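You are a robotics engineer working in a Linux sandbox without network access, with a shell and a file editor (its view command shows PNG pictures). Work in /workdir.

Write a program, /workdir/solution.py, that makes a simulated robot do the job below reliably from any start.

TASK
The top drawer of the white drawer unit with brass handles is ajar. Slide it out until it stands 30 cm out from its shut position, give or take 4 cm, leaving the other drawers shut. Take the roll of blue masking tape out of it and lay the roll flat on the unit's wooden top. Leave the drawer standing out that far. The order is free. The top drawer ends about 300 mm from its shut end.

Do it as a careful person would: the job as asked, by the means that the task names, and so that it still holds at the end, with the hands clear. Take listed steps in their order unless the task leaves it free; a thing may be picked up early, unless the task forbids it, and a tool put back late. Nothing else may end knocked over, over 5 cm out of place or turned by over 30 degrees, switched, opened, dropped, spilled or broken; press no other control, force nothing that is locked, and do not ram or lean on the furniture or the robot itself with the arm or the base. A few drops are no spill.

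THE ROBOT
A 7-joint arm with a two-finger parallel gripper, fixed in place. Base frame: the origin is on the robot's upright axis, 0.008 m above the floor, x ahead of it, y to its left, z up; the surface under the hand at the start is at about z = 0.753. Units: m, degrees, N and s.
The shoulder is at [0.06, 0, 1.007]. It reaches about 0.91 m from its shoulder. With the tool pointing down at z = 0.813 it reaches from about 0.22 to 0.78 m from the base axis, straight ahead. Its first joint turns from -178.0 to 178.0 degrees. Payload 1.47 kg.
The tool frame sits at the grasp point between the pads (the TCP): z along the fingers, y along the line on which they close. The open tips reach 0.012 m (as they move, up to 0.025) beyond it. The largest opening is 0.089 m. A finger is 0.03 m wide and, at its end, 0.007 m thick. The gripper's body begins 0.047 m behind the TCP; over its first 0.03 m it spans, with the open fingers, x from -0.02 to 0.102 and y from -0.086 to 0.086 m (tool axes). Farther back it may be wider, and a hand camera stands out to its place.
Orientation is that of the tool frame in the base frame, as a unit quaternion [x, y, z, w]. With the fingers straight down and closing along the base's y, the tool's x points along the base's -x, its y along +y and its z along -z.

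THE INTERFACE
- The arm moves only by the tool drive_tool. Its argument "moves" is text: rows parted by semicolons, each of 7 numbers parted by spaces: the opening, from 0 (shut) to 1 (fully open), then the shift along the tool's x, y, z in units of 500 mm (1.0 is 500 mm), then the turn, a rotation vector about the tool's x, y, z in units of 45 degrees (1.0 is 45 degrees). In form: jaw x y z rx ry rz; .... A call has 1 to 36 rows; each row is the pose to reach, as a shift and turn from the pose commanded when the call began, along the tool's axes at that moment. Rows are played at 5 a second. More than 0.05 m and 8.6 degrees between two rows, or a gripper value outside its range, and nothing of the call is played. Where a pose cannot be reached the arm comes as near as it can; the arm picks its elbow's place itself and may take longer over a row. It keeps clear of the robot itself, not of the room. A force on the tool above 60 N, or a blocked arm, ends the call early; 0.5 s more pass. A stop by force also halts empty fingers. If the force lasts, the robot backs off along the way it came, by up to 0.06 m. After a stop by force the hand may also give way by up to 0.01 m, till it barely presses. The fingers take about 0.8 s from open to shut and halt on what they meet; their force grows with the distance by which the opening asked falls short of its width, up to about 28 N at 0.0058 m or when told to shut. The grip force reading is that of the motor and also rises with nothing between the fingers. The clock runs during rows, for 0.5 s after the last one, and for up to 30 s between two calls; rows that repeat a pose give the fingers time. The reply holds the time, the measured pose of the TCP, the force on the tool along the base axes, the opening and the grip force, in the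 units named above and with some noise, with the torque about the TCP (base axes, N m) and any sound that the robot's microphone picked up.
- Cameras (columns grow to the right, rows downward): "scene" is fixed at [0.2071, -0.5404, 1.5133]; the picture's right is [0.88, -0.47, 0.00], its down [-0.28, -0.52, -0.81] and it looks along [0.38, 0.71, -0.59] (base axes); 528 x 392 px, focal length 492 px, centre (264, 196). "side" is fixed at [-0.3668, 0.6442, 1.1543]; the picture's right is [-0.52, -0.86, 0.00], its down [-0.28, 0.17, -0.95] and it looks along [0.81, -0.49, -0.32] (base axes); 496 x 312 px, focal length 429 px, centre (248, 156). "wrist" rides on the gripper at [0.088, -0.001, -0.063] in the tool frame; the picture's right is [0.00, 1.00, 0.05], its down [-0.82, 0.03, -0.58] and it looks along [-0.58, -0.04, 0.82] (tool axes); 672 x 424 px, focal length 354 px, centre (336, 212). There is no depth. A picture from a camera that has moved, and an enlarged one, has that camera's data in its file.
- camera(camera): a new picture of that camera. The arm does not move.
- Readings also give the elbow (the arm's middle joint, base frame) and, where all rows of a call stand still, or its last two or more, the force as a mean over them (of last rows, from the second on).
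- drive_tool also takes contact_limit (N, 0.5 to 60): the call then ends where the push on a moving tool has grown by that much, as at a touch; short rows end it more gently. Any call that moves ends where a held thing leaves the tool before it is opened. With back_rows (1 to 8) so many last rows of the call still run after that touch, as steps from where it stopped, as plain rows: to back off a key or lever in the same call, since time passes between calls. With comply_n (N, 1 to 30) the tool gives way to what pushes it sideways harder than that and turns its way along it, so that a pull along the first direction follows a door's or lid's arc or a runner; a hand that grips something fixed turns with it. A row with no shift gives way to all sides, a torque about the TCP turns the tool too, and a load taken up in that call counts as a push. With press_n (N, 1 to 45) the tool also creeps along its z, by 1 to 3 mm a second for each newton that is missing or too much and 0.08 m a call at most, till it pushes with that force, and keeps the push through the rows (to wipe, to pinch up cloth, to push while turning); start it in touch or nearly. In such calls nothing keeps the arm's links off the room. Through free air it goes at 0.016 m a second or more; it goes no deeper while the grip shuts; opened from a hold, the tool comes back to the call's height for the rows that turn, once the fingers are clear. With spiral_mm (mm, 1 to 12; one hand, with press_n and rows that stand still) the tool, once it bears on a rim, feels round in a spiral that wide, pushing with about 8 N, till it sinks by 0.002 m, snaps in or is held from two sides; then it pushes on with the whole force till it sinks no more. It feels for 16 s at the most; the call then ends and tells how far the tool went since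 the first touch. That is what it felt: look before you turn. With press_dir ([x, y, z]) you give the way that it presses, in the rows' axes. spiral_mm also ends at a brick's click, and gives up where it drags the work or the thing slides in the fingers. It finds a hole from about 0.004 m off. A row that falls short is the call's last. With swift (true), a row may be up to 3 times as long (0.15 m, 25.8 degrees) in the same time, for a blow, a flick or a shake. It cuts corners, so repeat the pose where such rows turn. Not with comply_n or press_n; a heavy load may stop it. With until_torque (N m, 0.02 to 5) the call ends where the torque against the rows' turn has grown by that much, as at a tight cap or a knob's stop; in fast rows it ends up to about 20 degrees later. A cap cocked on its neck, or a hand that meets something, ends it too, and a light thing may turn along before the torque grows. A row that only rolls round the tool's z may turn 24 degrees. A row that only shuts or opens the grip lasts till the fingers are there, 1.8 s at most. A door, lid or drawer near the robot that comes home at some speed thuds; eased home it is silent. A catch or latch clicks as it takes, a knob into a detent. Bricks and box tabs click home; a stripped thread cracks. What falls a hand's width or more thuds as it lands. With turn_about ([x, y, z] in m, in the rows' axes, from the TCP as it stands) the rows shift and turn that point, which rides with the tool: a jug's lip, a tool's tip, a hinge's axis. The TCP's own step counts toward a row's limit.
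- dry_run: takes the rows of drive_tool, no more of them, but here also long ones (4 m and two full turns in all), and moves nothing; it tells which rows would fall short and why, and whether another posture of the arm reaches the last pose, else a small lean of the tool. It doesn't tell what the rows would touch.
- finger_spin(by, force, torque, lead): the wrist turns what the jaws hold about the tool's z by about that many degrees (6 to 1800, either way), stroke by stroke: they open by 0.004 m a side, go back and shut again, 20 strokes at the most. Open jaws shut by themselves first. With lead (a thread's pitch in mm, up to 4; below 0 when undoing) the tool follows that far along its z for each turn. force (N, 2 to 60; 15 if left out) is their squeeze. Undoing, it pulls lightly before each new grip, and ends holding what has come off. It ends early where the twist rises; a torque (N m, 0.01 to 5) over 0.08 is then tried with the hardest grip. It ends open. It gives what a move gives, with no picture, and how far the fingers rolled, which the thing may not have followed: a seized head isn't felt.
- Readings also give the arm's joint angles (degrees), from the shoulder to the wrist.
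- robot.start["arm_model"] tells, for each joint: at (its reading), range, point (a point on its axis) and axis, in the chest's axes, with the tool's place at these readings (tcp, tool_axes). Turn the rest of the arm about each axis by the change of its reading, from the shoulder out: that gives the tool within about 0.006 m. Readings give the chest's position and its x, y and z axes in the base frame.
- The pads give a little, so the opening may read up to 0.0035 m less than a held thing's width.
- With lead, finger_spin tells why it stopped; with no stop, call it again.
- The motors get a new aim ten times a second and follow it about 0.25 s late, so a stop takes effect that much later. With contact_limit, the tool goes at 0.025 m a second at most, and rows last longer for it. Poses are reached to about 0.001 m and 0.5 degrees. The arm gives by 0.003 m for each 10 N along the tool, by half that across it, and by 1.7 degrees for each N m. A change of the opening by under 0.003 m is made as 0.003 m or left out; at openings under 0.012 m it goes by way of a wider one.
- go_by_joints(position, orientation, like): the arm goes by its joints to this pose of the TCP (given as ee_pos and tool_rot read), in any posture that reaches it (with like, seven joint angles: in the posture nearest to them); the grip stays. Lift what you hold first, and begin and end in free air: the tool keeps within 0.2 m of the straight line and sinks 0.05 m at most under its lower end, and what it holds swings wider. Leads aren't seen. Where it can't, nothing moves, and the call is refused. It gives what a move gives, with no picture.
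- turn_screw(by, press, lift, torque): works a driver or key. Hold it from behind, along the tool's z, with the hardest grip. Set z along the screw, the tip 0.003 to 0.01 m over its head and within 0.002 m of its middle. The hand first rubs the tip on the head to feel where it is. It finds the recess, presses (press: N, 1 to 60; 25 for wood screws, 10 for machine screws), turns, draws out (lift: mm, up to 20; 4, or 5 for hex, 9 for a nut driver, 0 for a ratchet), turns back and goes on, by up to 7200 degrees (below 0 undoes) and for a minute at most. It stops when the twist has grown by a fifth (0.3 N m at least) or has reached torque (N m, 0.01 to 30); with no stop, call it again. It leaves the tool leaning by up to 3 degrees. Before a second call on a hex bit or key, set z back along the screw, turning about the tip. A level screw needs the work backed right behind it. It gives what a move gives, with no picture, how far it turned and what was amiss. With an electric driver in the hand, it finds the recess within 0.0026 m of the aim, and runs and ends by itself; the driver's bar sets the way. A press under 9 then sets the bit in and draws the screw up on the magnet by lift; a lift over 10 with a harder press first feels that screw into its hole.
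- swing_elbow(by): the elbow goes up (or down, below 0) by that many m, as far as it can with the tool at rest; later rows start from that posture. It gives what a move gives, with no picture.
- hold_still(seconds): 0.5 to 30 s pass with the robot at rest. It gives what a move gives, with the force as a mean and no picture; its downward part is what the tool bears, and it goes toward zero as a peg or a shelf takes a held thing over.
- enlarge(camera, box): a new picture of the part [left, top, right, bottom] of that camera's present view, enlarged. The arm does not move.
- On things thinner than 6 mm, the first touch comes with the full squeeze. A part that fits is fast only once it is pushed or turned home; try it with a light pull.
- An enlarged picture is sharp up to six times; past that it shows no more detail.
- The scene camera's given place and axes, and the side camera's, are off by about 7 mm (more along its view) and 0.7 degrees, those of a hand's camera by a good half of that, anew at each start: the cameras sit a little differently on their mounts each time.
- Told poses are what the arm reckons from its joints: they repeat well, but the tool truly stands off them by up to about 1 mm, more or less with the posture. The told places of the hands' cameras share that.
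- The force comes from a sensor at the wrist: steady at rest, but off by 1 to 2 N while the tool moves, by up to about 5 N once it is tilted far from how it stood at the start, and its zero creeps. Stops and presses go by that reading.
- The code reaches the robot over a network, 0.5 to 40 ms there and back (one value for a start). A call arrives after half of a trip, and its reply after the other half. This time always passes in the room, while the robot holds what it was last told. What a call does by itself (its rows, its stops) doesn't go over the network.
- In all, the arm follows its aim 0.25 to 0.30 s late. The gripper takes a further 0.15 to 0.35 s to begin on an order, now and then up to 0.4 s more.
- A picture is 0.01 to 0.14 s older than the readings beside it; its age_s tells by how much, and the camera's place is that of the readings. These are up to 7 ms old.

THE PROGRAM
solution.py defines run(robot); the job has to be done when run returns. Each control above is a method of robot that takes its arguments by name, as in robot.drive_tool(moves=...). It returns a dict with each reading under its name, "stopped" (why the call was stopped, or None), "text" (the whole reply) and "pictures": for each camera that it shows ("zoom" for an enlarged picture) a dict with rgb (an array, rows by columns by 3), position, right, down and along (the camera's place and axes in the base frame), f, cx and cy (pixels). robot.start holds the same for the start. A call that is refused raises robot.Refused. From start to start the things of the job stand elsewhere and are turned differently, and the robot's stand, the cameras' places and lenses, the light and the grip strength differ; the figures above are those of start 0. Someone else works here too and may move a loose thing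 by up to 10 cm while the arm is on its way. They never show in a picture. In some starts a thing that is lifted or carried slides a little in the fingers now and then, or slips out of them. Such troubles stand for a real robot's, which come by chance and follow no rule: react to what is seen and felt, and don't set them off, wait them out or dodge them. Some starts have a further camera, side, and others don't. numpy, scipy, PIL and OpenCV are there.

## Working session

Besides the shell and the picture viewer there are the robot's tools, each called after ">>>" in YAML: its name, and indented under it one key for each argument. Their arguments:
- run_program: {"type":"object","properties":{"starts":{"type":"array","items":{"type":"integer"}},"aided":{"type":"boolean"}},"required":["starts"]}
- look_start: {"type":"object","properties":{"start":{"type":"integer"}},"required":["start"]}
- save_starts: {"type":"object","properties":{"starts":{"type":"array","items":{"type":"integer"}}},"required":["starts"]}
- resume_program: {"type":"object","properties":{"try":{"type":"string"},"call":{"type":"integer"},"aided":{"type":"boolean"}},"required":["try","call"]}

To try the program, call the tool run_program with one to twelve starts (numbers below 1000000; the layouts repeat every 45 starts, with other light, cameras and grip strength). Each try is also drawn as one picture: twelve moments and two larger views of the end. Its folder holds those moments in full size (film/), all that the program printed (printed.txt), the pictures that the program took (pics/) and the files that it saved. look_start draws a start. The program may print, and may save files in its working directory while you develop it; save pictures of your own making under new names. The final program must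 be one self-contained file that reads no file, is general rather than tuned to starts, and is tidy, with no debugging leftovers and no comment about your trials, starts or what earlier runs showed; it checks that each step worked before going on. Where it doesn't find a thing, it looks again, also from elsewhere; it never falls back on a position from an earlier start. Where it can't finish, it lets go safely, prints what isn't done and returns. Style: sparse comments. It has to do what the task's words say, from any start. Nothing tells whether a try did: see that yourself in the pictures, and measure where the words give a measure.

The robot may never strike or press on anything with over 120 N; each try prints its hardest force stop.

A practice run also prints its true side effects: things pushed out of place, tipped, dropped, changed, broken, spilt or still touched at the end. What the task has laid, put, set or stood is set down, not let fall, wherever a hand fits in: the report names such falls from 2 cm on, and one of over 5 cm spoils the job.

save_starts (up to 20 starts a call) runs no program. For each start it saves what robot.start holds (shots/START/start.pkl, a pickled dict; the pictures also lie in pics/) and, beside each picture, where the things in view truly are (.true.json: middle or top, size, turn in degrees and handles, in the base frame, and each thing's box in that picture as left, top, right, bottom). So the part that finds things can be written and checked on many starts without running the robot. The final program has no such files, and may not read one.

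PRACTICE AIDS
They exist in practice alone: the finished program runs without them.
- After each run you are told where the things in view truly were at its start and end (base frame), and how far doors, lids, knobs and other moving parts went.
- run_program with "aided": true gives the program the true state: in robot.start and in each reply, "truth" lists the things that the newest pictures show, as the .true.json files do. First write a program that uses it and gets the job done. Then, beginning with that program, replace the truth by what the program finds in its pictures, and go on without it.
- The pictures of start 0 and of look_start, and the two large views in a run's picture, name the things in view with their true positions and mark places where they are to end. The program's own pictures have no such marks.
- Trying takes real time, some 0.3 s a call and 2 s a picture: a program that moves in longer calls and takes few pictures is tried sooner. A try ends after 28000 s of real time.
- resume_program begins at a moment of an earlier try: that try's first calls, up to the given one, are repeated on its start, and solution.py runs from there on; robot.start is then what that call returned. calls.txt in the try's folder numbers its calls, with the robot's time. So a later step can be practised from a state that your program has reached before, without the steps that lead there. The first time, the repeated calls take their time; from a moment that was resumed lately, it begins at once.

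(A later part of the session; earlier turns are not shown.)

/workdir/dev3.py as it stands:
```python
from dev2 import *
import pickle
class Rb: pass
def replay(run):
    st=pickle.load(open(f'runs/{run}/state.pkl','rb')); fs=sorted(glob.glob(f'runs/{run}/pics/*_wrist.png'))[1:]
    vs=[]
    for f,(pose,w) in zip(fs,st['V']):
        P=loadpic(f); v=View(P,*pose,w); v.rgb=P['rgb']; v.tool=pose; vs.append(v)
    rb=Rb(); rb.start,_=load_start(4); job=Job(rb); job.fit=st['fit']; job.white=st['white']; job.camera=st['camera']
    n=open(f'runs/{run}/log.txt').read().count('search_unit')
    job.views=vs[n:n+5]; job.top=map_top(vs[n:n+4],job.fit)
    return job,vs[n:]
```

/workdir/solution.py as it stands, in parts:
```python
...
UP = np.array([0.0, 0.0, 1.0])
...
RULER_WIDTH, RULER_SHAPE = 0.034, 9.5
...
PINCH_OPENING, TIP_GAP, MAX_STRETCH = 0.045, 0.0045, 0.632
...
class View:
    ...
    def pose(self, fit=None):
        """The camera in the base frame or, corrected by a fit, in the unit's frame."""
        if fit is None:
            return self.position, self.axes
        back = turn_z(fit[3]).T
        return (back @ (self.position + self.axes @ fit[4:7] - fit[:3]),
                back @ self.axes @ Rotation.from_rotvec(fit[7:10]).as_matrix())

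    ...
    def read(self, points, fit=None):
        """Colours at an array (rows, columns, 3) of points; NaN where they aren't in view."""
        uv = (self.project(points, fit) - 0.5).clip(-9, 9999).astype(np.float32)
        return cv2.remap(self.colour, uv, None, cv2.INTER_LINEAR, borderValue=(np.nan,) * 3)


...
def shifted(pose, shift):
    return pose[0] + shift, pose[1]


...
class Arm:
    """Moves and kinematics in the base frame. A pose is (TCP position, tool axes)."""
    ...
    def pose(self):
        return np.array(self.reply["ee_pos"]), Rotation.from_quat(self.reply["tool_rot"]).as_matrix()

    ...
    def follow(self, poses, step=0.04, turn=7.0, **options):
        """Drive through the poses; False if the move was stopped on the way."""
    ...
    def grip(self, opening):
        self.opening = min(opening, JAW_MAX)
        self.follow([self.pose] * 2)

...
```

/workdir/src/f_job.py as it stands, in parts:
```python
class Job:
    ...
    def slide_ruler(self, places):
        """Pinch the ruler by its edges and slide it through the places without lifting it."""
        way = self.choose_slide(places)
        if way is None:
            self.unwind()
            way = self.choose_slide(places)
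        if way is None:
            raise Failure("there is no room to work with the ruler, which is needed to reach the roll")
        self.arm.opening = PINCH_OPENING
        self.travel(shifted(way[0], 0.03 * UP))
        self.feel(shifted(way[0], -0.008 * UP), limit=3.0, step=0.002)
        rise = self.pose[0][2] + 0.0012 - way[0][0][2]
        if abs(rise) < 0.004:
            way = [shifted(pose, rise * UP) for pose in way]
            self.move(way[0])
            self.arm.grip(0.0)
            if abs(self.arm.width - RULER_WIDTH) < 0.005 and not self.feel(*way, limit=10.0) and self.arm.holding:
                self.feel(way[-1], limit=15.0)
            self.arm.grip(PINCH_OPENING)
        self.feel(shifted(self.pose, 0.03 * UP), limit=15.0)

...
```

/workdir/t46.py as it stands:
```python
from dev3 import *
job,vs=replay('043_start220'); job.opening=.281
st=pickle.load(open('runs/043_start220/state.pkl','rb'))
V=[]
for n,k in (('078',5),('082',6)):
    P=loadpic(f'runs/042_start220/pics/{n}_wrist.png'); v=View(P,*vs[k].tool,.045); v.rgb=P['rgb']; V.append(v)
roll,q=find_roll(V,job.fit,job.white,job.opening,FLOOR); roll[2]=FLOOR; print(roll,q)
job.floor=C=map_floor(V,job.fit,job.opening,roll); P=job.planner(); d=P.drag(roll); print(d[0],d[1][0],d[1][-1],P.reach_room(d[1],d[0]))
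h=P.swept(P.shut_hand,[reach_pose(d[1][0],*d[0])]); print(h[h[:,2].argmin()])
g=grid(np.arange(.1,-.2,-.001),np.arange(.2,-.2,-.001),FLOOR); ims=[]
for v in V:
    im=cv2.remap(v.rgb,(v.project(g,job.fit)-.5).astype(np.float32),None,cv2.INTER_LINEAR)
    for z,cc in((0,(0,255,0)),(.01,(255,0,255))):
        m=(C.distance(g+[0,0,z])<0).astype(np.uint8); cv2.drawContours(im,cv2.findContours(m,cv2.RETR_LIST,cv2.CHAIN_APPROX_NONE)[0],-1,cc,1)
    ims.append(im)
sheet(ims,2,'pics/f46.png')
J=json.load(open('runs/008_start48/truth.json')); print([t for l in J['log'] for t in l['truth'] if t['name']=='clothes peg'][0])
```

```bash
cd /workdir && grep -v pegs runs/043_start220/log.txt | cut -c1-190 | sed -n 40,150p
```

```text
  pic 8
    61.0 [-0.15  -0.001  0.12 ] miss 1 [-29 -18  27 146  11  51 -47] F [0.4, 0.0, -0.3] Tz 0.01 w 0.04   
 find_roll (array([ 0.151, -0.122, -0.105,  0.056]), 0.87)
locate_roll [ 0.151 -0.122 -0.105  0.056] opening 0.296 
plan None 0.4s
    65.9 [-0.07 -0.    0.12] miss 0 [-74 -60  89 150  22  28  66] F [0.4, 0.0, -0.3] Tz -0.04 w 0.04   
plan None 0.3s
dragplan None
    72.8 [-0.149  0.02   0.22 ] miss 1 [ 39 -42 -42 146 -14  52 -37] F [0.2, -0.4, -0.6] Tz 0.01 w 0.04   
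  pic 9
spot_ruler (array([-0.124,  0.112,  2.203]), np.float64(0.32609401014605743)) opening 0.296 
    80.5 [-0.079  0.114 -0.05 ] miss 0 [   7   28   -4  124    3   28 -138] F [0.3, -0.2, -0.4] Tz 0.0 w 0.0449   
    84.6 [-0.079  0.114 -0.082] miss 6 [   6   33   -3  124    4   23 -139] F [0.2, 0.0, 0.0] Tz 0.0 w 0.0449 3.0 in row 18: the force on the tool changed by as much  
    85.3 [-0.079  0.113 -0.081] miss 0 [   6   33   -3  124    4   24 -139] F [0.4, 0.0, -0.5] Tz 0.0 w 0.0449   
    86.9 [-0.078  0.114 -0.078] miss 3 [   6   32   -3  124    4   24 -139] F [0.1, -0.5, 4.8] Tz -0.02 w 0.0   
    88.8 [-0.078  0.114 -0.078] miss 0 [   6   32   -3  124    4   24 -139] F [0.4, -0.1, -0.5] Tz 0.0 w 0.0449   
    90.8 [-0.079  0.113 -0.05 ] miss 3 [   6   28   -3  125    3   27 -138] F [0.4, 0.0, -0.8] Tz 0.0 w 0.0449 15.0  
slide_ruler None opening 0.296 
    95.3 [-0.148  0.021  0.22 ] miss 1 [ -5 -30  -3 145  20  54 -64] F [0.5, -0.1, -0.6] Tz 0.03 w 0.0449   
  pic 10
spot_ruler (array([-0.123,  0.112,  2.337]), np.float64(0.3278345540082583)) opening 0.296 
    97.5 [-0.147  0.021  0.22 ] miss 1 [ -5 -30  -3 145  20  54 -65] F [0.2, -0.1, -0.6] Tz 0.01 w 0.0449   
  pic 11
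 seen opening 0.29591544049910434
 find_roll (None, 0.0)
    102.2 [-0.16  0.    0.06] miss 1 [ -8 -15  15 161 -41  27 -84] F [0.4, -0.2, -1.1] Tz -0.01 w 0.0449   
  pic 12
    107.2 [-0.15  0.    0.12] miss 0 [-10 -17   8 146   3  50 -40] F [0.4, -0.1, -0.3] Tz 0.0 w 0.0449   
 find_roll (array([ 0.15 , -0.122, -0.106,  0.056]), 0.84)
locate_roll [ 0.15  -0.122 -0.105  0.056] opening 0.296 
plan None 0.3s
    112.0 [-0.07  -0.     0.119] miss 1 [-73 -46  84 150  -8  26  88] F [0.3, 0.0, -0.4] Tz -0.02 w 0.0449   
plan None 0.3s
dragplan None
    118.5 [-0.147  0.021  0.22 ] miss 1 [ 39 -41 -41 145 -14  52 -38] F [0.3, -0.2, -0.2] Tz 0.0 w 0.0449   
  pic 13
spot_ruler (array([-0.123,  0.113,  2.361]), np.float64(0.3267062003929769)) opening 0.296 
    125.5 [-0.072  0.114 -0.05 ] miss 1 [  24   31  -21  123   22   30 -152] F [0.7, 0.1, -0.1] Tz -0.01 w 0.0449   
    129.7 [-0.073  0.115 -0.081] miss 7 [  22   35  -18  122   24   26 -153] F [0.6, 0.1, 0.3] Tz 0.01 w 0.0449 3.0 in row 19: the force on the tool changed by as much  
    130.5 [-0.073  0.115 -0.08 ] miss 0 [  22   35  -18  121   23   27 -153] F [0.3, -0.1, -0.2] Tz 0.0 w 0.0449   
    132.2 [-0.073  0.116 -0.078] miss 3 [  22   35  -18  122   23   27 -153] F [0.4, 0.5, 3.5] Tz 0.02 w 0.0   
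    133.7 [-0.073  0.115 -0.079] miss 1 [  22   35  -18  122   23   27 -153] F [0.6, 0.4, 2.4] Tz -0.01 w 0.0449   
    135.7 [-0.073  0.115 -0.05 ] miss 2 [  24   31  -20  123   20   30 -151] F [0.3, 0.0, -0.1] Tz -0.01 w 0.0449 15.0  
slide_ruler None opening 0.296 
    140.2 [-0.148  0.02   0.22 ] miss 1 [ 15 -33 -21 146   7  51 -54] F [0.4, -0.3, -0.3] Tz 0.01 w 0.0449   
  pic 14
spot_ruler (array([-0.122,  0.084,  3.094]), np.float64(0.32613800842574103)) opening 0.296 
    145.8 [-0.107  0.084 -0.05 ] miss 0 [  27   25  -22  133   22   25 -153] F [0.5, -0.2, -0.4] Tz 0.0 w 0.0449   
    150.0 [-0.107  0.085 -0.082] miss 6 [  24   30  -18  132   25   21 -155] F [0.5, -0.2, 0.0] Tz 0.0 w 0.0449 3.0 in row 18: the force on the tool changed by as much  
    150.7 [-0.108  0.084 -0.081] miss 1 [  24   30  -18  132   25   21 -155] F [0.7, -0.2, -0.2] Tz 0.0 w 0.0449   
    152.2 [-0.107  0.084 -0.081] miss 1 [  24   30  -18  132   25   22 -155] F [0.4, -0.2, 1.0] Tz 0.0 w 0.0363   
    154.2 [-0.109  0.114 -0.08 ] miss 1 [  25   32  -18  127   25   23 -151] F [0.6, -0.3, -0.4] Tz -0.01 w 0.0363 10.0  
    155.6 [-0.109  0.114 -0.08 ] miss 0 [  25   32  -18  127   25   23 -151] F [0.3, -0.3, -0.3] Tz 0.0 w 0.0455   
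    157.5 [-0.108  0.113 -0.05 ] miss 0 [  27   27  -20  128   21   27 -149] F [0.4, -0.1, -0.3] Tz 0.0 w 0.0455 15.0  
slide_ruler None opening 0.296 
    162.0 [-0.149  0.021  0.22 ] miss 1 [ 16 -33 -22 146   6  51 -53] F [0.6, 0.0, -0.6] Tz 0.01 w 0.0455   
  pic 15
spot_ruler (array([-0.123,  0.116,  1.79 ]), np.float64(0.32600752224524815)) opening 0.296 
    164.2 [-0.148  0.02   0.221] miss 1 [ 17 -33 -22 146   6  51 -54] F [0.5, 0.0, -0.3] Tz 0.01 w 0.0455   
  pic 16
 seen opening 0.29691544049910434
 find_roll (None, 0.0)
    169.2 [-0.16 -0.    0.06] miss 0 [ 16 -14  -9 159 -50  32 -77] F [0.5, -0.1, -0.2] Tz -0.01 w 0.0455   
  pic 17
    174.1 [-0.15 -0.    0.12] miss 0 [ 11 -17 -13 146  -5  50 -34] F [0.5, 0.1, -0.4] Tz 0.0 w 0.0455   
 find_roll (array([ 0.15 , -0.12 , -0.105,  0.056]), 0.82)
locate_roll [ 0.15  -0.12  -0.105  0.056] opening 0.296 
plan None 0.4s
    179.0 [-0.069  0.001  0.12 ] miss 1 [-33  -7  43 145 -64  50 127] F [0.6, 0.0, -0.4] Tz -0.06 w 0.0455   
plan None 0.4s
dragplan None
    183.9 [-0.148  0.019  0.22 ] miss 1 [ 41 -44 -43 146 -17  53 -35] F [0.4, -0.1, -0.2] Tz 0.01 w 0.0455   
  pic 18
spot_ruler (array([-0.123,  0.117,  1.736]), np.float64(0.3267317351474557)) opening 0.296 
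    191.7 [-0.073  0.119 -0.05 ] miss 1 [  19   30  -16  122   16   30 -147] F [0.4, -0.2, -0.2] Tz 0.0 w 0.0455   
    195.5 [-0.074  0.118 -0.076] miss 12 [  17   34  -14  122   17   26 -148] F [0.2, 0.1, -0.2] Tz 0.0 w 0.0455 3.0 in row 16: the force on the tool changed by as much  
    198.2 [-0.074  0.117 -0.047] miss 2 [  18   30  -15  123   15   30 -147] F [0.4, 0.0, -0.2] Tz -0.01 w 0.0455 15.0  
slide_ruler None opening 0.296 
    202.7 [-0.15   0.021  0.22 ] miss 3 [ 10 -32 -16 146  10  51 -56] F [0.2, 0.0, -0.5] Tz -0.01 w 0.0455   
  pic 19
spot_ruler (array([-0.123,  0.116,  1.828]), np.float64(0.3276342558405733)) opening 0.296 
    204.9 [-0.148  0.02   0.22 ] miss 0 [ 10 -32 -17 146  10  52 -57] F [0.4, -0.1, -0.3] Tz 0.01 w 0.0455   
  pic 20
 seen opening 0.29591544049910434
 find_roll (None, 0.0)
    209.7 [-0.16   0.001  0.06 ] miss 1 [  9 -14  -2 160 -48  31 -79] F [0.4, 0.0, -0.3] Tz -0.01 w 0.0455   
  pic 21
    214.6 [-0.15 -0.    0.12] miss 0 [  6 -17  -7 146  -2  50 -36] F [0.4, -0.1, -0.4] Tz -0.02 w 0.0455   
 find_roll (array([ 0.148, -0.12 , -0.106,  0.055]), 0.83)
locate_roll [ 0.148 -0.12  -0.105  0.055] opening 0.296 
plan None 0.3s
    219.4 [-0.07  0.    0.12] miss 0 [-62 -18  71 147 -54  41 120] F [0.2, 0.0, -0.7] Tz -0.01 w 0.0455   
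plan None 0.3s
dragplan None
    224.4 [-0.148  0.02   0.22 ] miss 0 [ 38 -41 -40 146 -12  52 -38] F [0.3, -0.2, -0.5] Tz 0.01 w 0.0455   
  pic 22
spot_ruler (array([-0.123,  0.117,  1.771]), np.float64(0.32580658490362985)) opening 0.296 
    231.3 [-0.074  0.119 -0.05 ] miss 2 [  24   31  -20  122   21   30 -150] F [0.3, 0.1, -0.3] Tz 0.0 w 0.0455   
    235.5 [-0.072  0.118 -0.082] miss 6 [  21   36  -17  121   23   26 -152] F [0.4, 0.0, 0.0] Tz 0.0 w 0.0455 3.0 in row 18: the force on the tool changed by as much  
    236.2 [-0.074  0.119 -0.081] miss 1 [  22   35  -17  121   23   26 -152] F [0.3, 0.0, -0.4] Tz -0.01 w 0.0455   
    237.9 [-0.072  0.118 -0.078] miss 3 [  21   35  -17  121   23   27 -152] F [0.2, -0.7, 4.5] Tz -0.02 w 0.0   
    239.9 [-0.072  0.118 -0.078] miss 0 [  21   35  -17  121   23   27 -152] F [0.4, 0.1, -0.5] Tz 0.0 w 0.0449   
    241.8 [-0.073  0.118 -0.051] miss 3 [  22   31  -19  122   20   30 -150] F [0.5, 0.0, -0.5] Tz -0.01 w 0.0449 15.0  
slide_ruler None opening 0.296 
    246.3 [-0.149  0.022  0.22 ] miss 2 [ 15 -33 -20 146   7  51 -53] F [0.3, -0.1, -0.9] Tz 0.01 w 0.0449   
  pic 23
spot_ruler (array([-0.121,  0.113,  2.083]), np.float64(0.32779434461842527)) opening 0.296 
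    248.5 [-0.148  0.02   0.22 ] miss 0 [ 15 -33 -21 146   7  51 -54] F [0.4, 0.0, -0.4] Tz 0.0 w 0.0449   
  pic 24
 seen opening 0.29591544049910434
 find_roll (None, 0.0)
```

```bash
cd /workdir && for r in runs/040_* runs/041_start234 runs/041_start175; do echo == $r; grep -B9 slide_ruler $r/log.txt | grep -v pegs | cut -c1-170 | head -12; done; python - <<'E'
import json,glob
J=json.load(open('runs/008_start48/truth.json')); print([t for l in J['log'] for t in l['truth'] if 'ruler' in t['name']][0]);print([t for l in J['log'] for t in l['truth'] if 'peg' in t['name']][0])
E
```

```text
== runs/040_start130
  pic 9
spot_ruler (array([-0.124,  0.113,  2.386]), np.float64(0.34090419681072237)) opening 0.296 
    80.7 [-0.067  0.114 -0.051] miss 2 [  22   31  -20  122   20   30 -151] F [0.2, 0.2, -0.2] Tz 0.0 w 0.0448   
    84.8 [-0.07   0.115 -0.082] miss 6 [  20   35  -17  122   22   26 -153] F [-0.1, 0.2, 1.0] Tz 0.0 w 0.0448 3.0 in row 18: the force on the tool changed by as much  
    85.5 [-0.069  0.114 -0.081] miss 1 [  20   35  -17  122   22   26 -153] F [0.5, 0.0, 0.1] Tz 0.01 w 0.0448   
    86.9 [-0.069  0.115 -0.081] miss 1 [  20   35  -16  122   22   26 -153] F [-0.1, -0.2, -0.2] Tz 0.0 w 0.0364   
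    112.7 [-0.068  0.115 -0.08 ] miss 1 [  20   35  -17  121   22   27 -152] F [-0.5, -0.5, 5.1] Tz 0.03 w 0.0364 10.0  
    114.1 [-0.068  0.115 -0.082] miss 1 [  21   35  -17  121   22   26 -152] F [0.2, -0.1, 3.1] Tz -0.01 w 0.0451   
    116.0 [-0.069  0.115 -0.053] miss 1 [  22   31  -19  122   19   30 -150] F [0.2, 0.3, 0.0] Tz -0.01 w 0.0451 15.0  
slide_ruler None opening 0.296 
== runs/040_start40
  pic 9
spot_ruler (array([-0.125,  0.11 ,  2.517]), np.float64(0.33455194569379093)) opening 0.296 
    81.0 [-0.069  0.112 -0.05 ] miss 2 [  24   31  -21  123   21   30 -152] F [0.1, 0.3, 0.1] Tz 0.0 w 0.0448   
    85.2 [-0.071  0.112 -0.082] miss 6 [  21   35  -18  122   23   26 -153] F [-0.4, -0.1, 0.2] Tz 0.01 w 0.0448 3.0 in row 18: the force on the tool changed by as much  
    85.9 [-0.07   0.113 -0.081] miss 1 [  20   35  -17  122   23   26 -154] F [-0.3, -0.1, -0.2] Tz 0.01 w 0.0448   
    87.3 [-0.07   0.113 -0.081] miss 0 [  20   35  -17  122   23   26 -154] F [-0.2, 0.0, 0.2] Tz 0.01 w 0.0364   
    112.8 [-0.07   0.113 -0.081] miss 0 [  20   35  -16  122   22   26 -153] F [-1.0, 0.3, 2.8] Tz 0.01 w 0.0364 10.0  
    113.9 [-0.07   0.113 -0.082] miss 1 [  20   35  -17  122   22   25 -153] F [-0.2, 0.1, 0.1] Tz 0.0 w 0.0456   
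    115.9 [-0.07   0.112 -0.051] miss 1 [  22   30  -19  123   19   29 -151] F [-0.1, 0.4, 0.2] Tz 0.0 w 0.0456 15.0  
slide_ruler None opening 0.296 
== runs/040_start85
  pic 9
spot_ruler (array([-0.123,  0.111,  2.231]), np.float64(0.3317429918732415)) opening 0.296 
    83.8 [-0.077  0.113 -0.05 ] miss 1 [  14   28  -10  125   10   28 -144] F [-0.2, -0.1, 0.5] Tz 0.0 w 0.0448   
    88.0 [-0.078  0.113 -0.082] miss 6 [  12   33   -8  124   11   24 -144] F [0.0, 0.1, 0.1] Tz 0.01 w 0.0448 3.0 in row 19: the force on the tool changed by as much  
    88.8 [-0.079  0.113 -0.081] miss 1 [  12   33   -9  124   11   24 -144] F [0.1, 0.0, 0.0] Tz 0.0 w 0.0448   
    90.1 [-0.079  0.113 -0.081] miss 0 [  12   33   -9  124   11   24 -144] F [0.1, 0.0, 0.0] Tz 0.01 w 0.0365   
    115.8 [-0.079  0.113 -0.081] miss 0 [  12   33   -9  124   11   24 -144] F [-0.4, 0.0, 0.0] Tz 0.0 w 0.0365 10.0  
    116.9 [-0.079  0.113 -0.081] miss 0 [  12   33   -9  124   11   24 -144] F [-0.3, 0.0, -0.1] Tz 0.0 w 0.0452   
    118.9 [-0.079  0.113 -0.051] miss 0 [  13   28  -10  124   10   28 -143] F [-0.1, 0.1, -0.2] Tz 0.0 w 0.0452 15.0  
slide_ruler None opening 0.296 
== runs/041_start234
  pic 13
spot_ruler (array([-0.134, -0.012, 29.141]), np.float64(0.3160754729338266)) opening 0.344 
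    112.9 [-0.121 -0.005 -0.05 ] miss 0 [ 61  21 -21 138  20  23  -2] F [0.1, -0.4, 0.7] Tz 0.0 w 0.0447   
    117.3 [-0.121 -0.005 -0.082] miss 6 [ 58  27 -16 137  24  18  -5] F [0.7, -0.2, 0.5] Tz 0.0 w 0.0447 3.0 in row 19: the force on the tool changed by as much  
    118.0 [-0.122 -0.005 -0.081] miss 1 [ 58  27 -16 138  24  18  -5] F [0.4, -0.1, 0.0] Tz -0.01 w 0.0447   
    120.1 [-0.121 -0.005 -0.081] miss 1 [ 57  27 -16 137  24  18  -5] F [0.3, 0.1, 0.4] Tz 0.0 w 0.0349   
    149.6 [-0.121 -0.005 -0.081] miss 0 [ 58  27 -17 137  23  19  -5] F [0.0, 0.1, 0.6] Tz 0.01 w 0.0349 10.0  
    150.9 [-0.121 -0.005 -0.081] miss 0 [ 58  27 -17 137  23  19  -5] F [0.1, 0.0, 0.2] Tz 0.0 w 0.0447   
    152.8 [-0.121 -0.005 -0.051] miss 1 [ 61  22 -20 138  19  23  -1] F [0.1, 0.2, 0.3] Tz -0.01 w 0.0447 15.0  
slide_ruler None opening 0.344 
== runs/041_start175
  pic 9
spot_ruler (array([-0.124,  0.111,  2.49 ]), np.float64(0.3325857958137989)) opening 0.296 
    79.2 [-0.074  0.113 -0.05 ] miss 1 [  28   31  -25  123   25   30 -155] F [-0.5, 0.0, 0.1] Tz 0.0 w 0.0448   
    83.3 [-0.073  0.114 -0.083] miss 5 [  25   36  -21  122   28   27 -157] F [-0.4, 0.0, 0.6] Tz 0.01 w 0.0448 3.0 in row 18: the force on the tool changed by as much  
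    84.1 [-0.074  0.114 -0.081] miss 0 [  26   36  -22  122   27   27 -156] F [-0.1, -0.1, -0.1] Tz 0.0 w 0.0448   
    85.4 [-0.075  0.114 -0.081] miss 0 [  26   36  -22  122   27   27 -156] F [-0.4, 0.0, 0.8] Tz 0.0 w 0.0364   
    110.9 [-0.074  0.113 -0.081] miss 1 [  25   35  -21  122   27   27 -157] F [-1.3, -0.6, 5.7] Tz 0.04 w 0.0364 10.0  
    112.6 [-0.074  0.114 -0.081] miss 0 [  25   36  -21  122   27   27 -156] F [-0.5, -0.1, -0.2] Tz 0.0 w 0.0452   
    114.6 [-0.074  0.114 -0.053] miss 2 [  26   31  -23  124   24   29 -154] F [-0.2, 0.0, -0.1] Tz 0.0 w 0.0452 15.0  
slide_ruler None opening 0.296 
{'name': 'ruler', 'centre': [0.419, 0.439, 0.681], 'size': [0.33, 0.036, 0.003], 'yaw': 3.0, 'tilt': 0, 'foot_top_z': [0.68, 0.683]}
{'name': "clothes peg's jaw", 'centre': [0.335, 0.22, 0.69], 'handles': [[0.329, 0.258, 0.693]], 'moves': 'turns', 'axis': [-0.99, -0.16, 0.0], 'pivot': [0.334, 0.226, 0.686], 'now': -0.0, 'shut_open': [0.0, 14.0]}
```

```bash
cd /workdir && cat src/*.py > solution.py && cat >> solution.py <<'E'


def run(robot):
    arm = Arm(robot)
    arm.opening = PINCH_OPENING
    p0, axes = arm.pose
    for rise in (0.0012, 0.0006, 0.0, -0.0005):
        for shut in (0.0, 0.033):
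            out = []
            for k in range(3):
                arm.follow([(p0 + 0.012 * UP, axes)])
                arm.follow([(p0 - 0.006 * UP, axes)], step=0.002, contact_limit=3.0)
                z = arm.pose[0][2]
                arm.follow([(np.r_[p0[:2], z + rise], axes)])
                f0, z0 = arm.reply["force"][2], arm.pose[0][2]
                arm.grip(shut)
                out.append("touch %.1f at %.1f F%.1f -> w %.4f z %.1f F%.1f g%.0f" % (1000 * (z - p0[2]), 1000 * (z0 - p0[2]), f0, arm.width, 1000 * (arm.pose[0][2] - p0[2]), arm.reply["force"][2], arm.reply["finger_force"]))
                arm.grip(PINCH_OPENING)
            print(rise, shut, " | ".join(out))
E
```

```text
(no output)
```

>>> resume_program:
  try: "043_start220"
  call: 45

```text
start 220: the program ran to its end; ended at 245 s after 120 calls; force stops 0; side effects: drawers drawer4 is still touched; picture: runs/044_start220/film.png
truly, at the start (base frame, m): top drawer middle [0.64, -0.221, 0.683], slid to 0.06 (shut 0.0, open 0.475); top of the drawer unit top [0.737, -0.311, 0.777], turned -133.0 degrees; kitchen scale tare button middle [0.493, -0.304, 0.796], slid to -0.0 (shut 0.0, open 0.002); kitchen scale middle [0.583, -0.255, 0.786], turned -94.0 degrees; weighing cup middle [0.702, -0.1, 0.802], turned -133.0 degrees
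truly, at the end (base frame, m): top drawer middle [0.468, -0.06, 0.683], slid to 0.2959 (shut 0.0, open 0.475); top of the drawer unit top [0.737, -0.311, 0.777], turned -133.0 degrees; pencil middle [0.625, -0.001, 0.675], turned -44.0 degrees; ruler middle [0.636, -0.052, 0.672], turned -41.0 degrees; clothes peg's jaw middle [0.399, -0.141, 0.681], turned to -0.0 degrees (shut 0.0, open 14.0); weighing cup middle [0.702, -0.1, 0.802], turned -133.0 degrees; clothes peg's jaw middle [0.42, -0.161, 0.681], turned to -0.0 degrees (shut 0.0, open 14.0); clothes peg's jaw middle [0.443, -0.183, 0.681], turned to -0.0 degrees (shut 0.0, open 14.0); kitchen scale middle [0.583, -0.255, 0.786], turned -94.0 degrees; kitchen scale tare button middle [0.493, -0.304, 0.796], slid to -0.0 (shut 0.0, open 0.002); model grit tub middle [0.821, -0.254, 0.804], turned -148.0 degrees; model grit tub lid middle [0.819, -0.251, 0.831], turned -148.0 degrees
truly, parts that move: top drawer slides from 0 (shut) to 475 (open) mm: 60 at the start, 59.8 to 297.2 on the way, 295.9 at the end; kitchen scale tare button slides from 0 (shut) to 2 (open) mm: -0 at the start, -0 to -0 on the way, -0 at the end; dial turns from 0 (shut) to 355 (open) degrees: 0 at the start, 0 to 0 on the way, 0 at the end; curing box lid turns from 0 (shut) to 105 (open) degrees: -0 at the start, -0 to -0 on the way, -0 at the end; turntable platter turns from 0 (shut) to 360 (open) degrees: 0 at the start, 0 to 0 on the way, 0 at the end; turntable switch turns from -7 (shut) to 7 (open) degrees: -7 at the start, -7 to -7 on the way, -7 at the end; clothes peg's jaw turns from 0 (shut) to 14 (open) degrees: -0 at the start, -0 to -0 on the way, -0 at the end; clothes peg's jaw turns from 0 (shut) to 14 (open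) degrees: -0 at the start, -0 to -0 on the way, -0 at the end
0.0012 0.0 touch 0.0 at 0.8 F-0.4 -> w 0.0363 z 0.9 F0.2 g27 | touch -0.1 at 1.1 F-0.5 -> w 0.0363 z 1.1 F0.7 g28 | touch -0.1 at 0.8 F-0.4 -> w 0.0363 z 0.9 F-0.5 g28
0.0012 0.033 touch -0.1 at 1.0 F-0.4 -> w 0.0363 z 1.1 F-0.6 g19 | touch 0.1 at 1.1 F-0.5 -> w 0.0363 z 1.2 F-0.5 g18 | touch -0.1 at 0.8 F-0.2 -> w 0.0363 z 1.0 F-0.3 g18
0.0006 0.0 touch -0.2 at 0.9 F0.0 -> w 0.0363 z 0.9 F0.0 g28 | touch -0.2 at 0.8 F-0.3 -> w 0.0363 z 0.9 F0.7 g28 | touch -0.1 at -0.1 F-0.2 -> w 0.0363 z 0.9 F-0.2 g28
0.0006 0.033 touch -0.2 at 0.6 F-0.2 -> w 0.0363 z 0.9 F0.5 g18 | touch -0.1 at 0.9 F-0.4 -> w 0.0367 z 1.0 F2.3 g18 | touch -0.2 at 0.0 F-0.1 -> w 0.0367 z 0.9 F2.1 g18
0.0 0.0 touch 0.1 at 0.1 F0.3 -> w 0.0367 z 1.0 F4.0 g28 | touch -0.1 at -0.3 F-0.1 -> w 0.0363 z 1.0 F3.1 g27 | touch -0.2 at -0.3 F-0.1 -> w 0.0363 z 0.9 F2.5 g28
0.0 0.033 touch -0.2 at -0.1 F-0.2 -> w 0.0363 z 0.8 F1.9 g19 | touch -0.1 at -0.2 F0.2 -> w 0.0363 z 0.7 F2.6 g19 | touch -0.2 at 0.2 F-0.2 -> w 0.0363 z 1.0 F3.5 g18
-0.0005 0.0 touch 0.0 at -0.2 F1.4 -> w 0.0363 z 1.0 F5.6 g28 | touch -0.3 at -0.1 F1.4 -> w 0.0363 z 0.9 F3.4 g28 | touch 0.0 at -0.1 F-0.4 -> w 0.0363 z 0.8 F3.6 g28
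-0.0005 0.033 touch -0.2 at -0.2 F1.4 -> w 0.0363 z 0.7 F2.7 g18 | touch 0.0 at -0.1 F-0.4 -> w 0.0363 z 0.8 F3.5 g18 | touch -0.3 at -0.2 F-0.3 -> w 0.0363 z 0.8 F4.9 g18
```

```bash
cd /workdir && cat src/*.py > solution.py && cat >> solution.py <<'E'


def run(robot):
    arm = Arm(robot)
    arm.opening = PINCH_OPENING
    p0, axes = arm.pose
    print(p0, np.round(axes, 4).tolist())
    arm.grip(0.0)
    print(arm.width, arm.pose[0] - p0)
    arm.grip(PINCH_OPENING)
    for rise in (0.0025, 0.002, 0.0016, 0.0012, 0.0003):
        for shut in (0.0, 0.033):
            out = []
            for k in range(2):
                arm.follow([(p0 + 0.012 * UP, axes)])
                arm.follow([(p0 - 0.006 * UP, axes)], step=0.002, contact_limit=3.0)
                z = arm.pose[0][2]
                arm.follow([(np.r_[p0[:2], z + rise], axes)])
                f0, z0 = arm.reply["force"][2], arm.pose[0][2]
                arm.grip(shut)
                out.append("touch %.1f at %.1f F%.1f -> w %.4f z %.1f F%.1f g%.0f" % (1000 * (z - p0[2]), 1000 * (z0 - p0[2]), f0, arm.width, 1000 * (arm.pose[0][2] - p0[2]), arm.reply["force"][2], arm.reply["finger_force"]))
                arm.grip(PINCH_OPENING)
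            print(rise, shut, " | ".join(out))
E
```

```text
(no output)
```

>>> resume_program:
  try: "043_start220"
  call: 46

```text
start 220: the program ran to its end; ended at 221 s after 102 calls; force stops 0; side effects: ruler is still touched; picture: runs/045_start220/film.png
truly, at the start (base frame, m): top drawer middle [0.64, -0.221, 0.683], slid to 0.06 (shut 0.0, open 0.475); top of the drawer unit top [0.737, -0.311, 0.777], turned -133.0 degrees; kitchen scale tare button middle [0.493, -0.304, 0.796], slid to -0.0 (shut 0.0, open 0.002); kitchen scale middle [0.583, -0.255, 0.786], turned -94.0 degrees; weighing cup middle [0.702, -0.1, 0.802], turned -133.0 degrees
truly, at the end (base frame, m): top drawer middle [0.467, -0.059, 0.683], slid to 0.2965 (shut 0.0, open 0.475); top of the drawer unit top [0.737, -0.311, 0.777], turned -133.0 degrees; pencil middle [0.642, 0.018, 0.675], turned -42.0 degrees; ruler middle [0.667, -0.039, 0.672], turned -42.0 degrees; clothes peg's jaw middle [0.398, -0.141, 0.681], turned to -0.0 degrees (shut 0.0, open 14.0); weighing cup middle [0.702, -0.1, 0.802], turned -133.0 degrees; clothes peg's jaw middle [0.42, -0.161, 0.681], turned to -0.0 degrees (shut 0.0, open 14.0); clothes peg's jaw middle [0.442, -0.182, 0.681], turned to -0.0 degrees (shut 0.0, open 14.0); kitchen scale middle [0.583, -0.255, 0.786], turned -94.0 degrees; kitchen scale tare button middle [0.493, -0.304, 0.796], slid to -0.0 (shut 0.0, open 0.002); model grit tub middle [0.821, -0.254, 0.804], turned -148.0 degrees; model grit tub lid middle [0.819, -0.251, 0.831], turned -148.0 degrees
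truly, parts that move: top drawer slides from 0 (shut) to 475 (open) mm: 60 at the start, 60 to 296.6 on the way, 296.5 at the end; kitchen scale tare button slides from 0 (shut) to 2 (open) mm: -0 at the start, -0 to -0 on the way, -0 at the end; clothes peg's jaw turns from 0 (shut) to 14 (open) degrees: -0 at the start, -0 to -0 on the way, -0 at the end; clothes peg's jaw turns from 0 (shut) to 14 (open) degrees: -0 at the start, -0 to -0 on the way, -0 at the end; clothes peg's jaw turns from 0 (shut) to 14 (open) degrees: -0 at the start, -0 to -0 on the way, -0 at the end
[0.545  0.0226 0.6955] [[-0.7493, 0.6623, -0.0019], [0.6623, 0.7493, 0.0007], [0.0019, -0.0007, -1.0]]
0.0363 [0. 0. 0.]
0.0025 0.0 touch -1.0 at 0.8 F-0.6 -> w 0.0000 z 2.5 F2.9 g22 | touch 1.8 at 3.6 F-0.5 -> w 0.0000 z 3.6 F-0.4 g23
0.0025 0.033 touch 2.0 at 4.1 F-0.4 -> w 0.0332 z 4.1 F-0.3 g0 | touch 1.9 at 3.9 F-0.4 -> w 0.0332 z 3.8 F-0.4 g0
0.002 0.0 touch 1.9 at 3.8 F-0.3 -> w 0.0000 z 3.4 F-0.3 g23 | touch 1.7 at 4.0 F-0.1 -> w 0.0000 z 3.8 F-0.4 g18
0.002 0.033 touch 1.9 at 4.0 F-0.3 -> w 0.0323 z 4.2 F-0.4 g0 | touch 1.9 at 3.9 F-0.3 -> w 0.0323 z 4.0 F-0.3 g0
0.0016 0.0 touch 1.7 at 3.3 F-0.3 -> w 0.0000 z 3.3 F-0.3 g23 | touch 1.7 at 2.6 F-0.3 -> w 0.0000 z 3.0 F-0.1 g21
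0.0016 0.033 touch 1.8 at 2.7 F-0.2 -> w 0.0332 z 3.6 F-0.2 g0 | touch 1.6 at 2.6 F-0.2 -> w 0.0337 z 3.1 F0.4 g0
0.0012 0.0 touch 1.5 at 2.7 F-0.3 -> w 0.0000 z 2.6 F-0.4 g23 | touch 1.9 at 2.9 F-0.3 -> w 0.0000 z 2.9 F-0.3 g16
0.0012 0.033 touch 1.6 at 2.8 F-0.3 -> w 0.0323 z 3.0 F0.1 g0 | touch 1.9 at 2.5 F-0.4 -> w 0.0328 z 2.7 F0.3 g0
0.0003 0.0 touch 1.8 at 1.7 F0.1 -> w 0.0000 z 2.6 F1.5 g22 | touch 1.8 at 2.1 F-0.1 -> w 0.0000 z 2.5 F0.9 g22
0.0003 0.033 touch 1.7 at 2.0 F0.1 -> w 0.0332 z 2.7 F2.0 g1 | touch 1.6 at 1.9 F-0.4 -> w 0.0332 z 2.7 F1.9 g1
```

```bash
cd /workdir && cp -r src src_042 && python - <<'E'
p='src/f_job.py'; s=open(p).read()
old=s[s.index("        rise = self.pose[0][2] + 0.0012"):s.index("            if abs(self.arm.width - RULER_WIDTH)")]
new='''        if abs(self.pose[0][2] - way[0][0][2]) < 0.004:
            self.arm.grip(0.0)
            way = [shifted(pose, (self.pose[0][2] + 0.0004 - pose[0][2]) * UP) for pose in way]
'''
open(p,'w').write(s.replace(old,new))
E
cat src/*.py > solution.py; python t46.py; head -30 dev2.py
```

```text
[ 0.091 -0.132 -0.105  0.054] 0.878672577802744
(-10, 74) [ 0.049 -0.132 -0.081] [ 0.029 -0.042 -0.081] (np.float64(0.002027488966399149), np.float64(-0.0010380454269778155))
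[-0.052 -0.092 -0.091]
{'name': 'clothes peg', 'centre': [0.334, 0.226, 0.683], 'size': [0.077, 0.01, 0.006], 'yaw': -81.0, 'tilt': 0, 'foot_top_z': [0.68, 0.686]}
from dev import *
from scipy.spatial.transform import Rotation
np.set_printoptions(precision=3,suppress=True,linewidth=200)
exec(''.join(open(f).read() for f in sorted(glob.glob('/workdir/src/*.py'))))
def oldviews(r,J,O,yaw):
    fs=sorted(glob.glob(r+'/pics/*_wrist.png'))[1:]; out=[]
    ax=lambda P:np.array([P['right'],P['down'],P['along']]).T
    P=loadpic(fs[0]); Rm=ax(P).T@attitude(np.degrees(yaw),35); tm=ax(P).T@(W(O,yaw,[-.06,0,.3])-P['position'])
    for i,f in enumerate(fs):
        P=loadpic(f)
        v=View(P,P['position']+ax(P)@tm,ax(P)@Rm,.0445 if i==4 else .089); v.rgb=P['rgb']; out.append(v)
    return out
```

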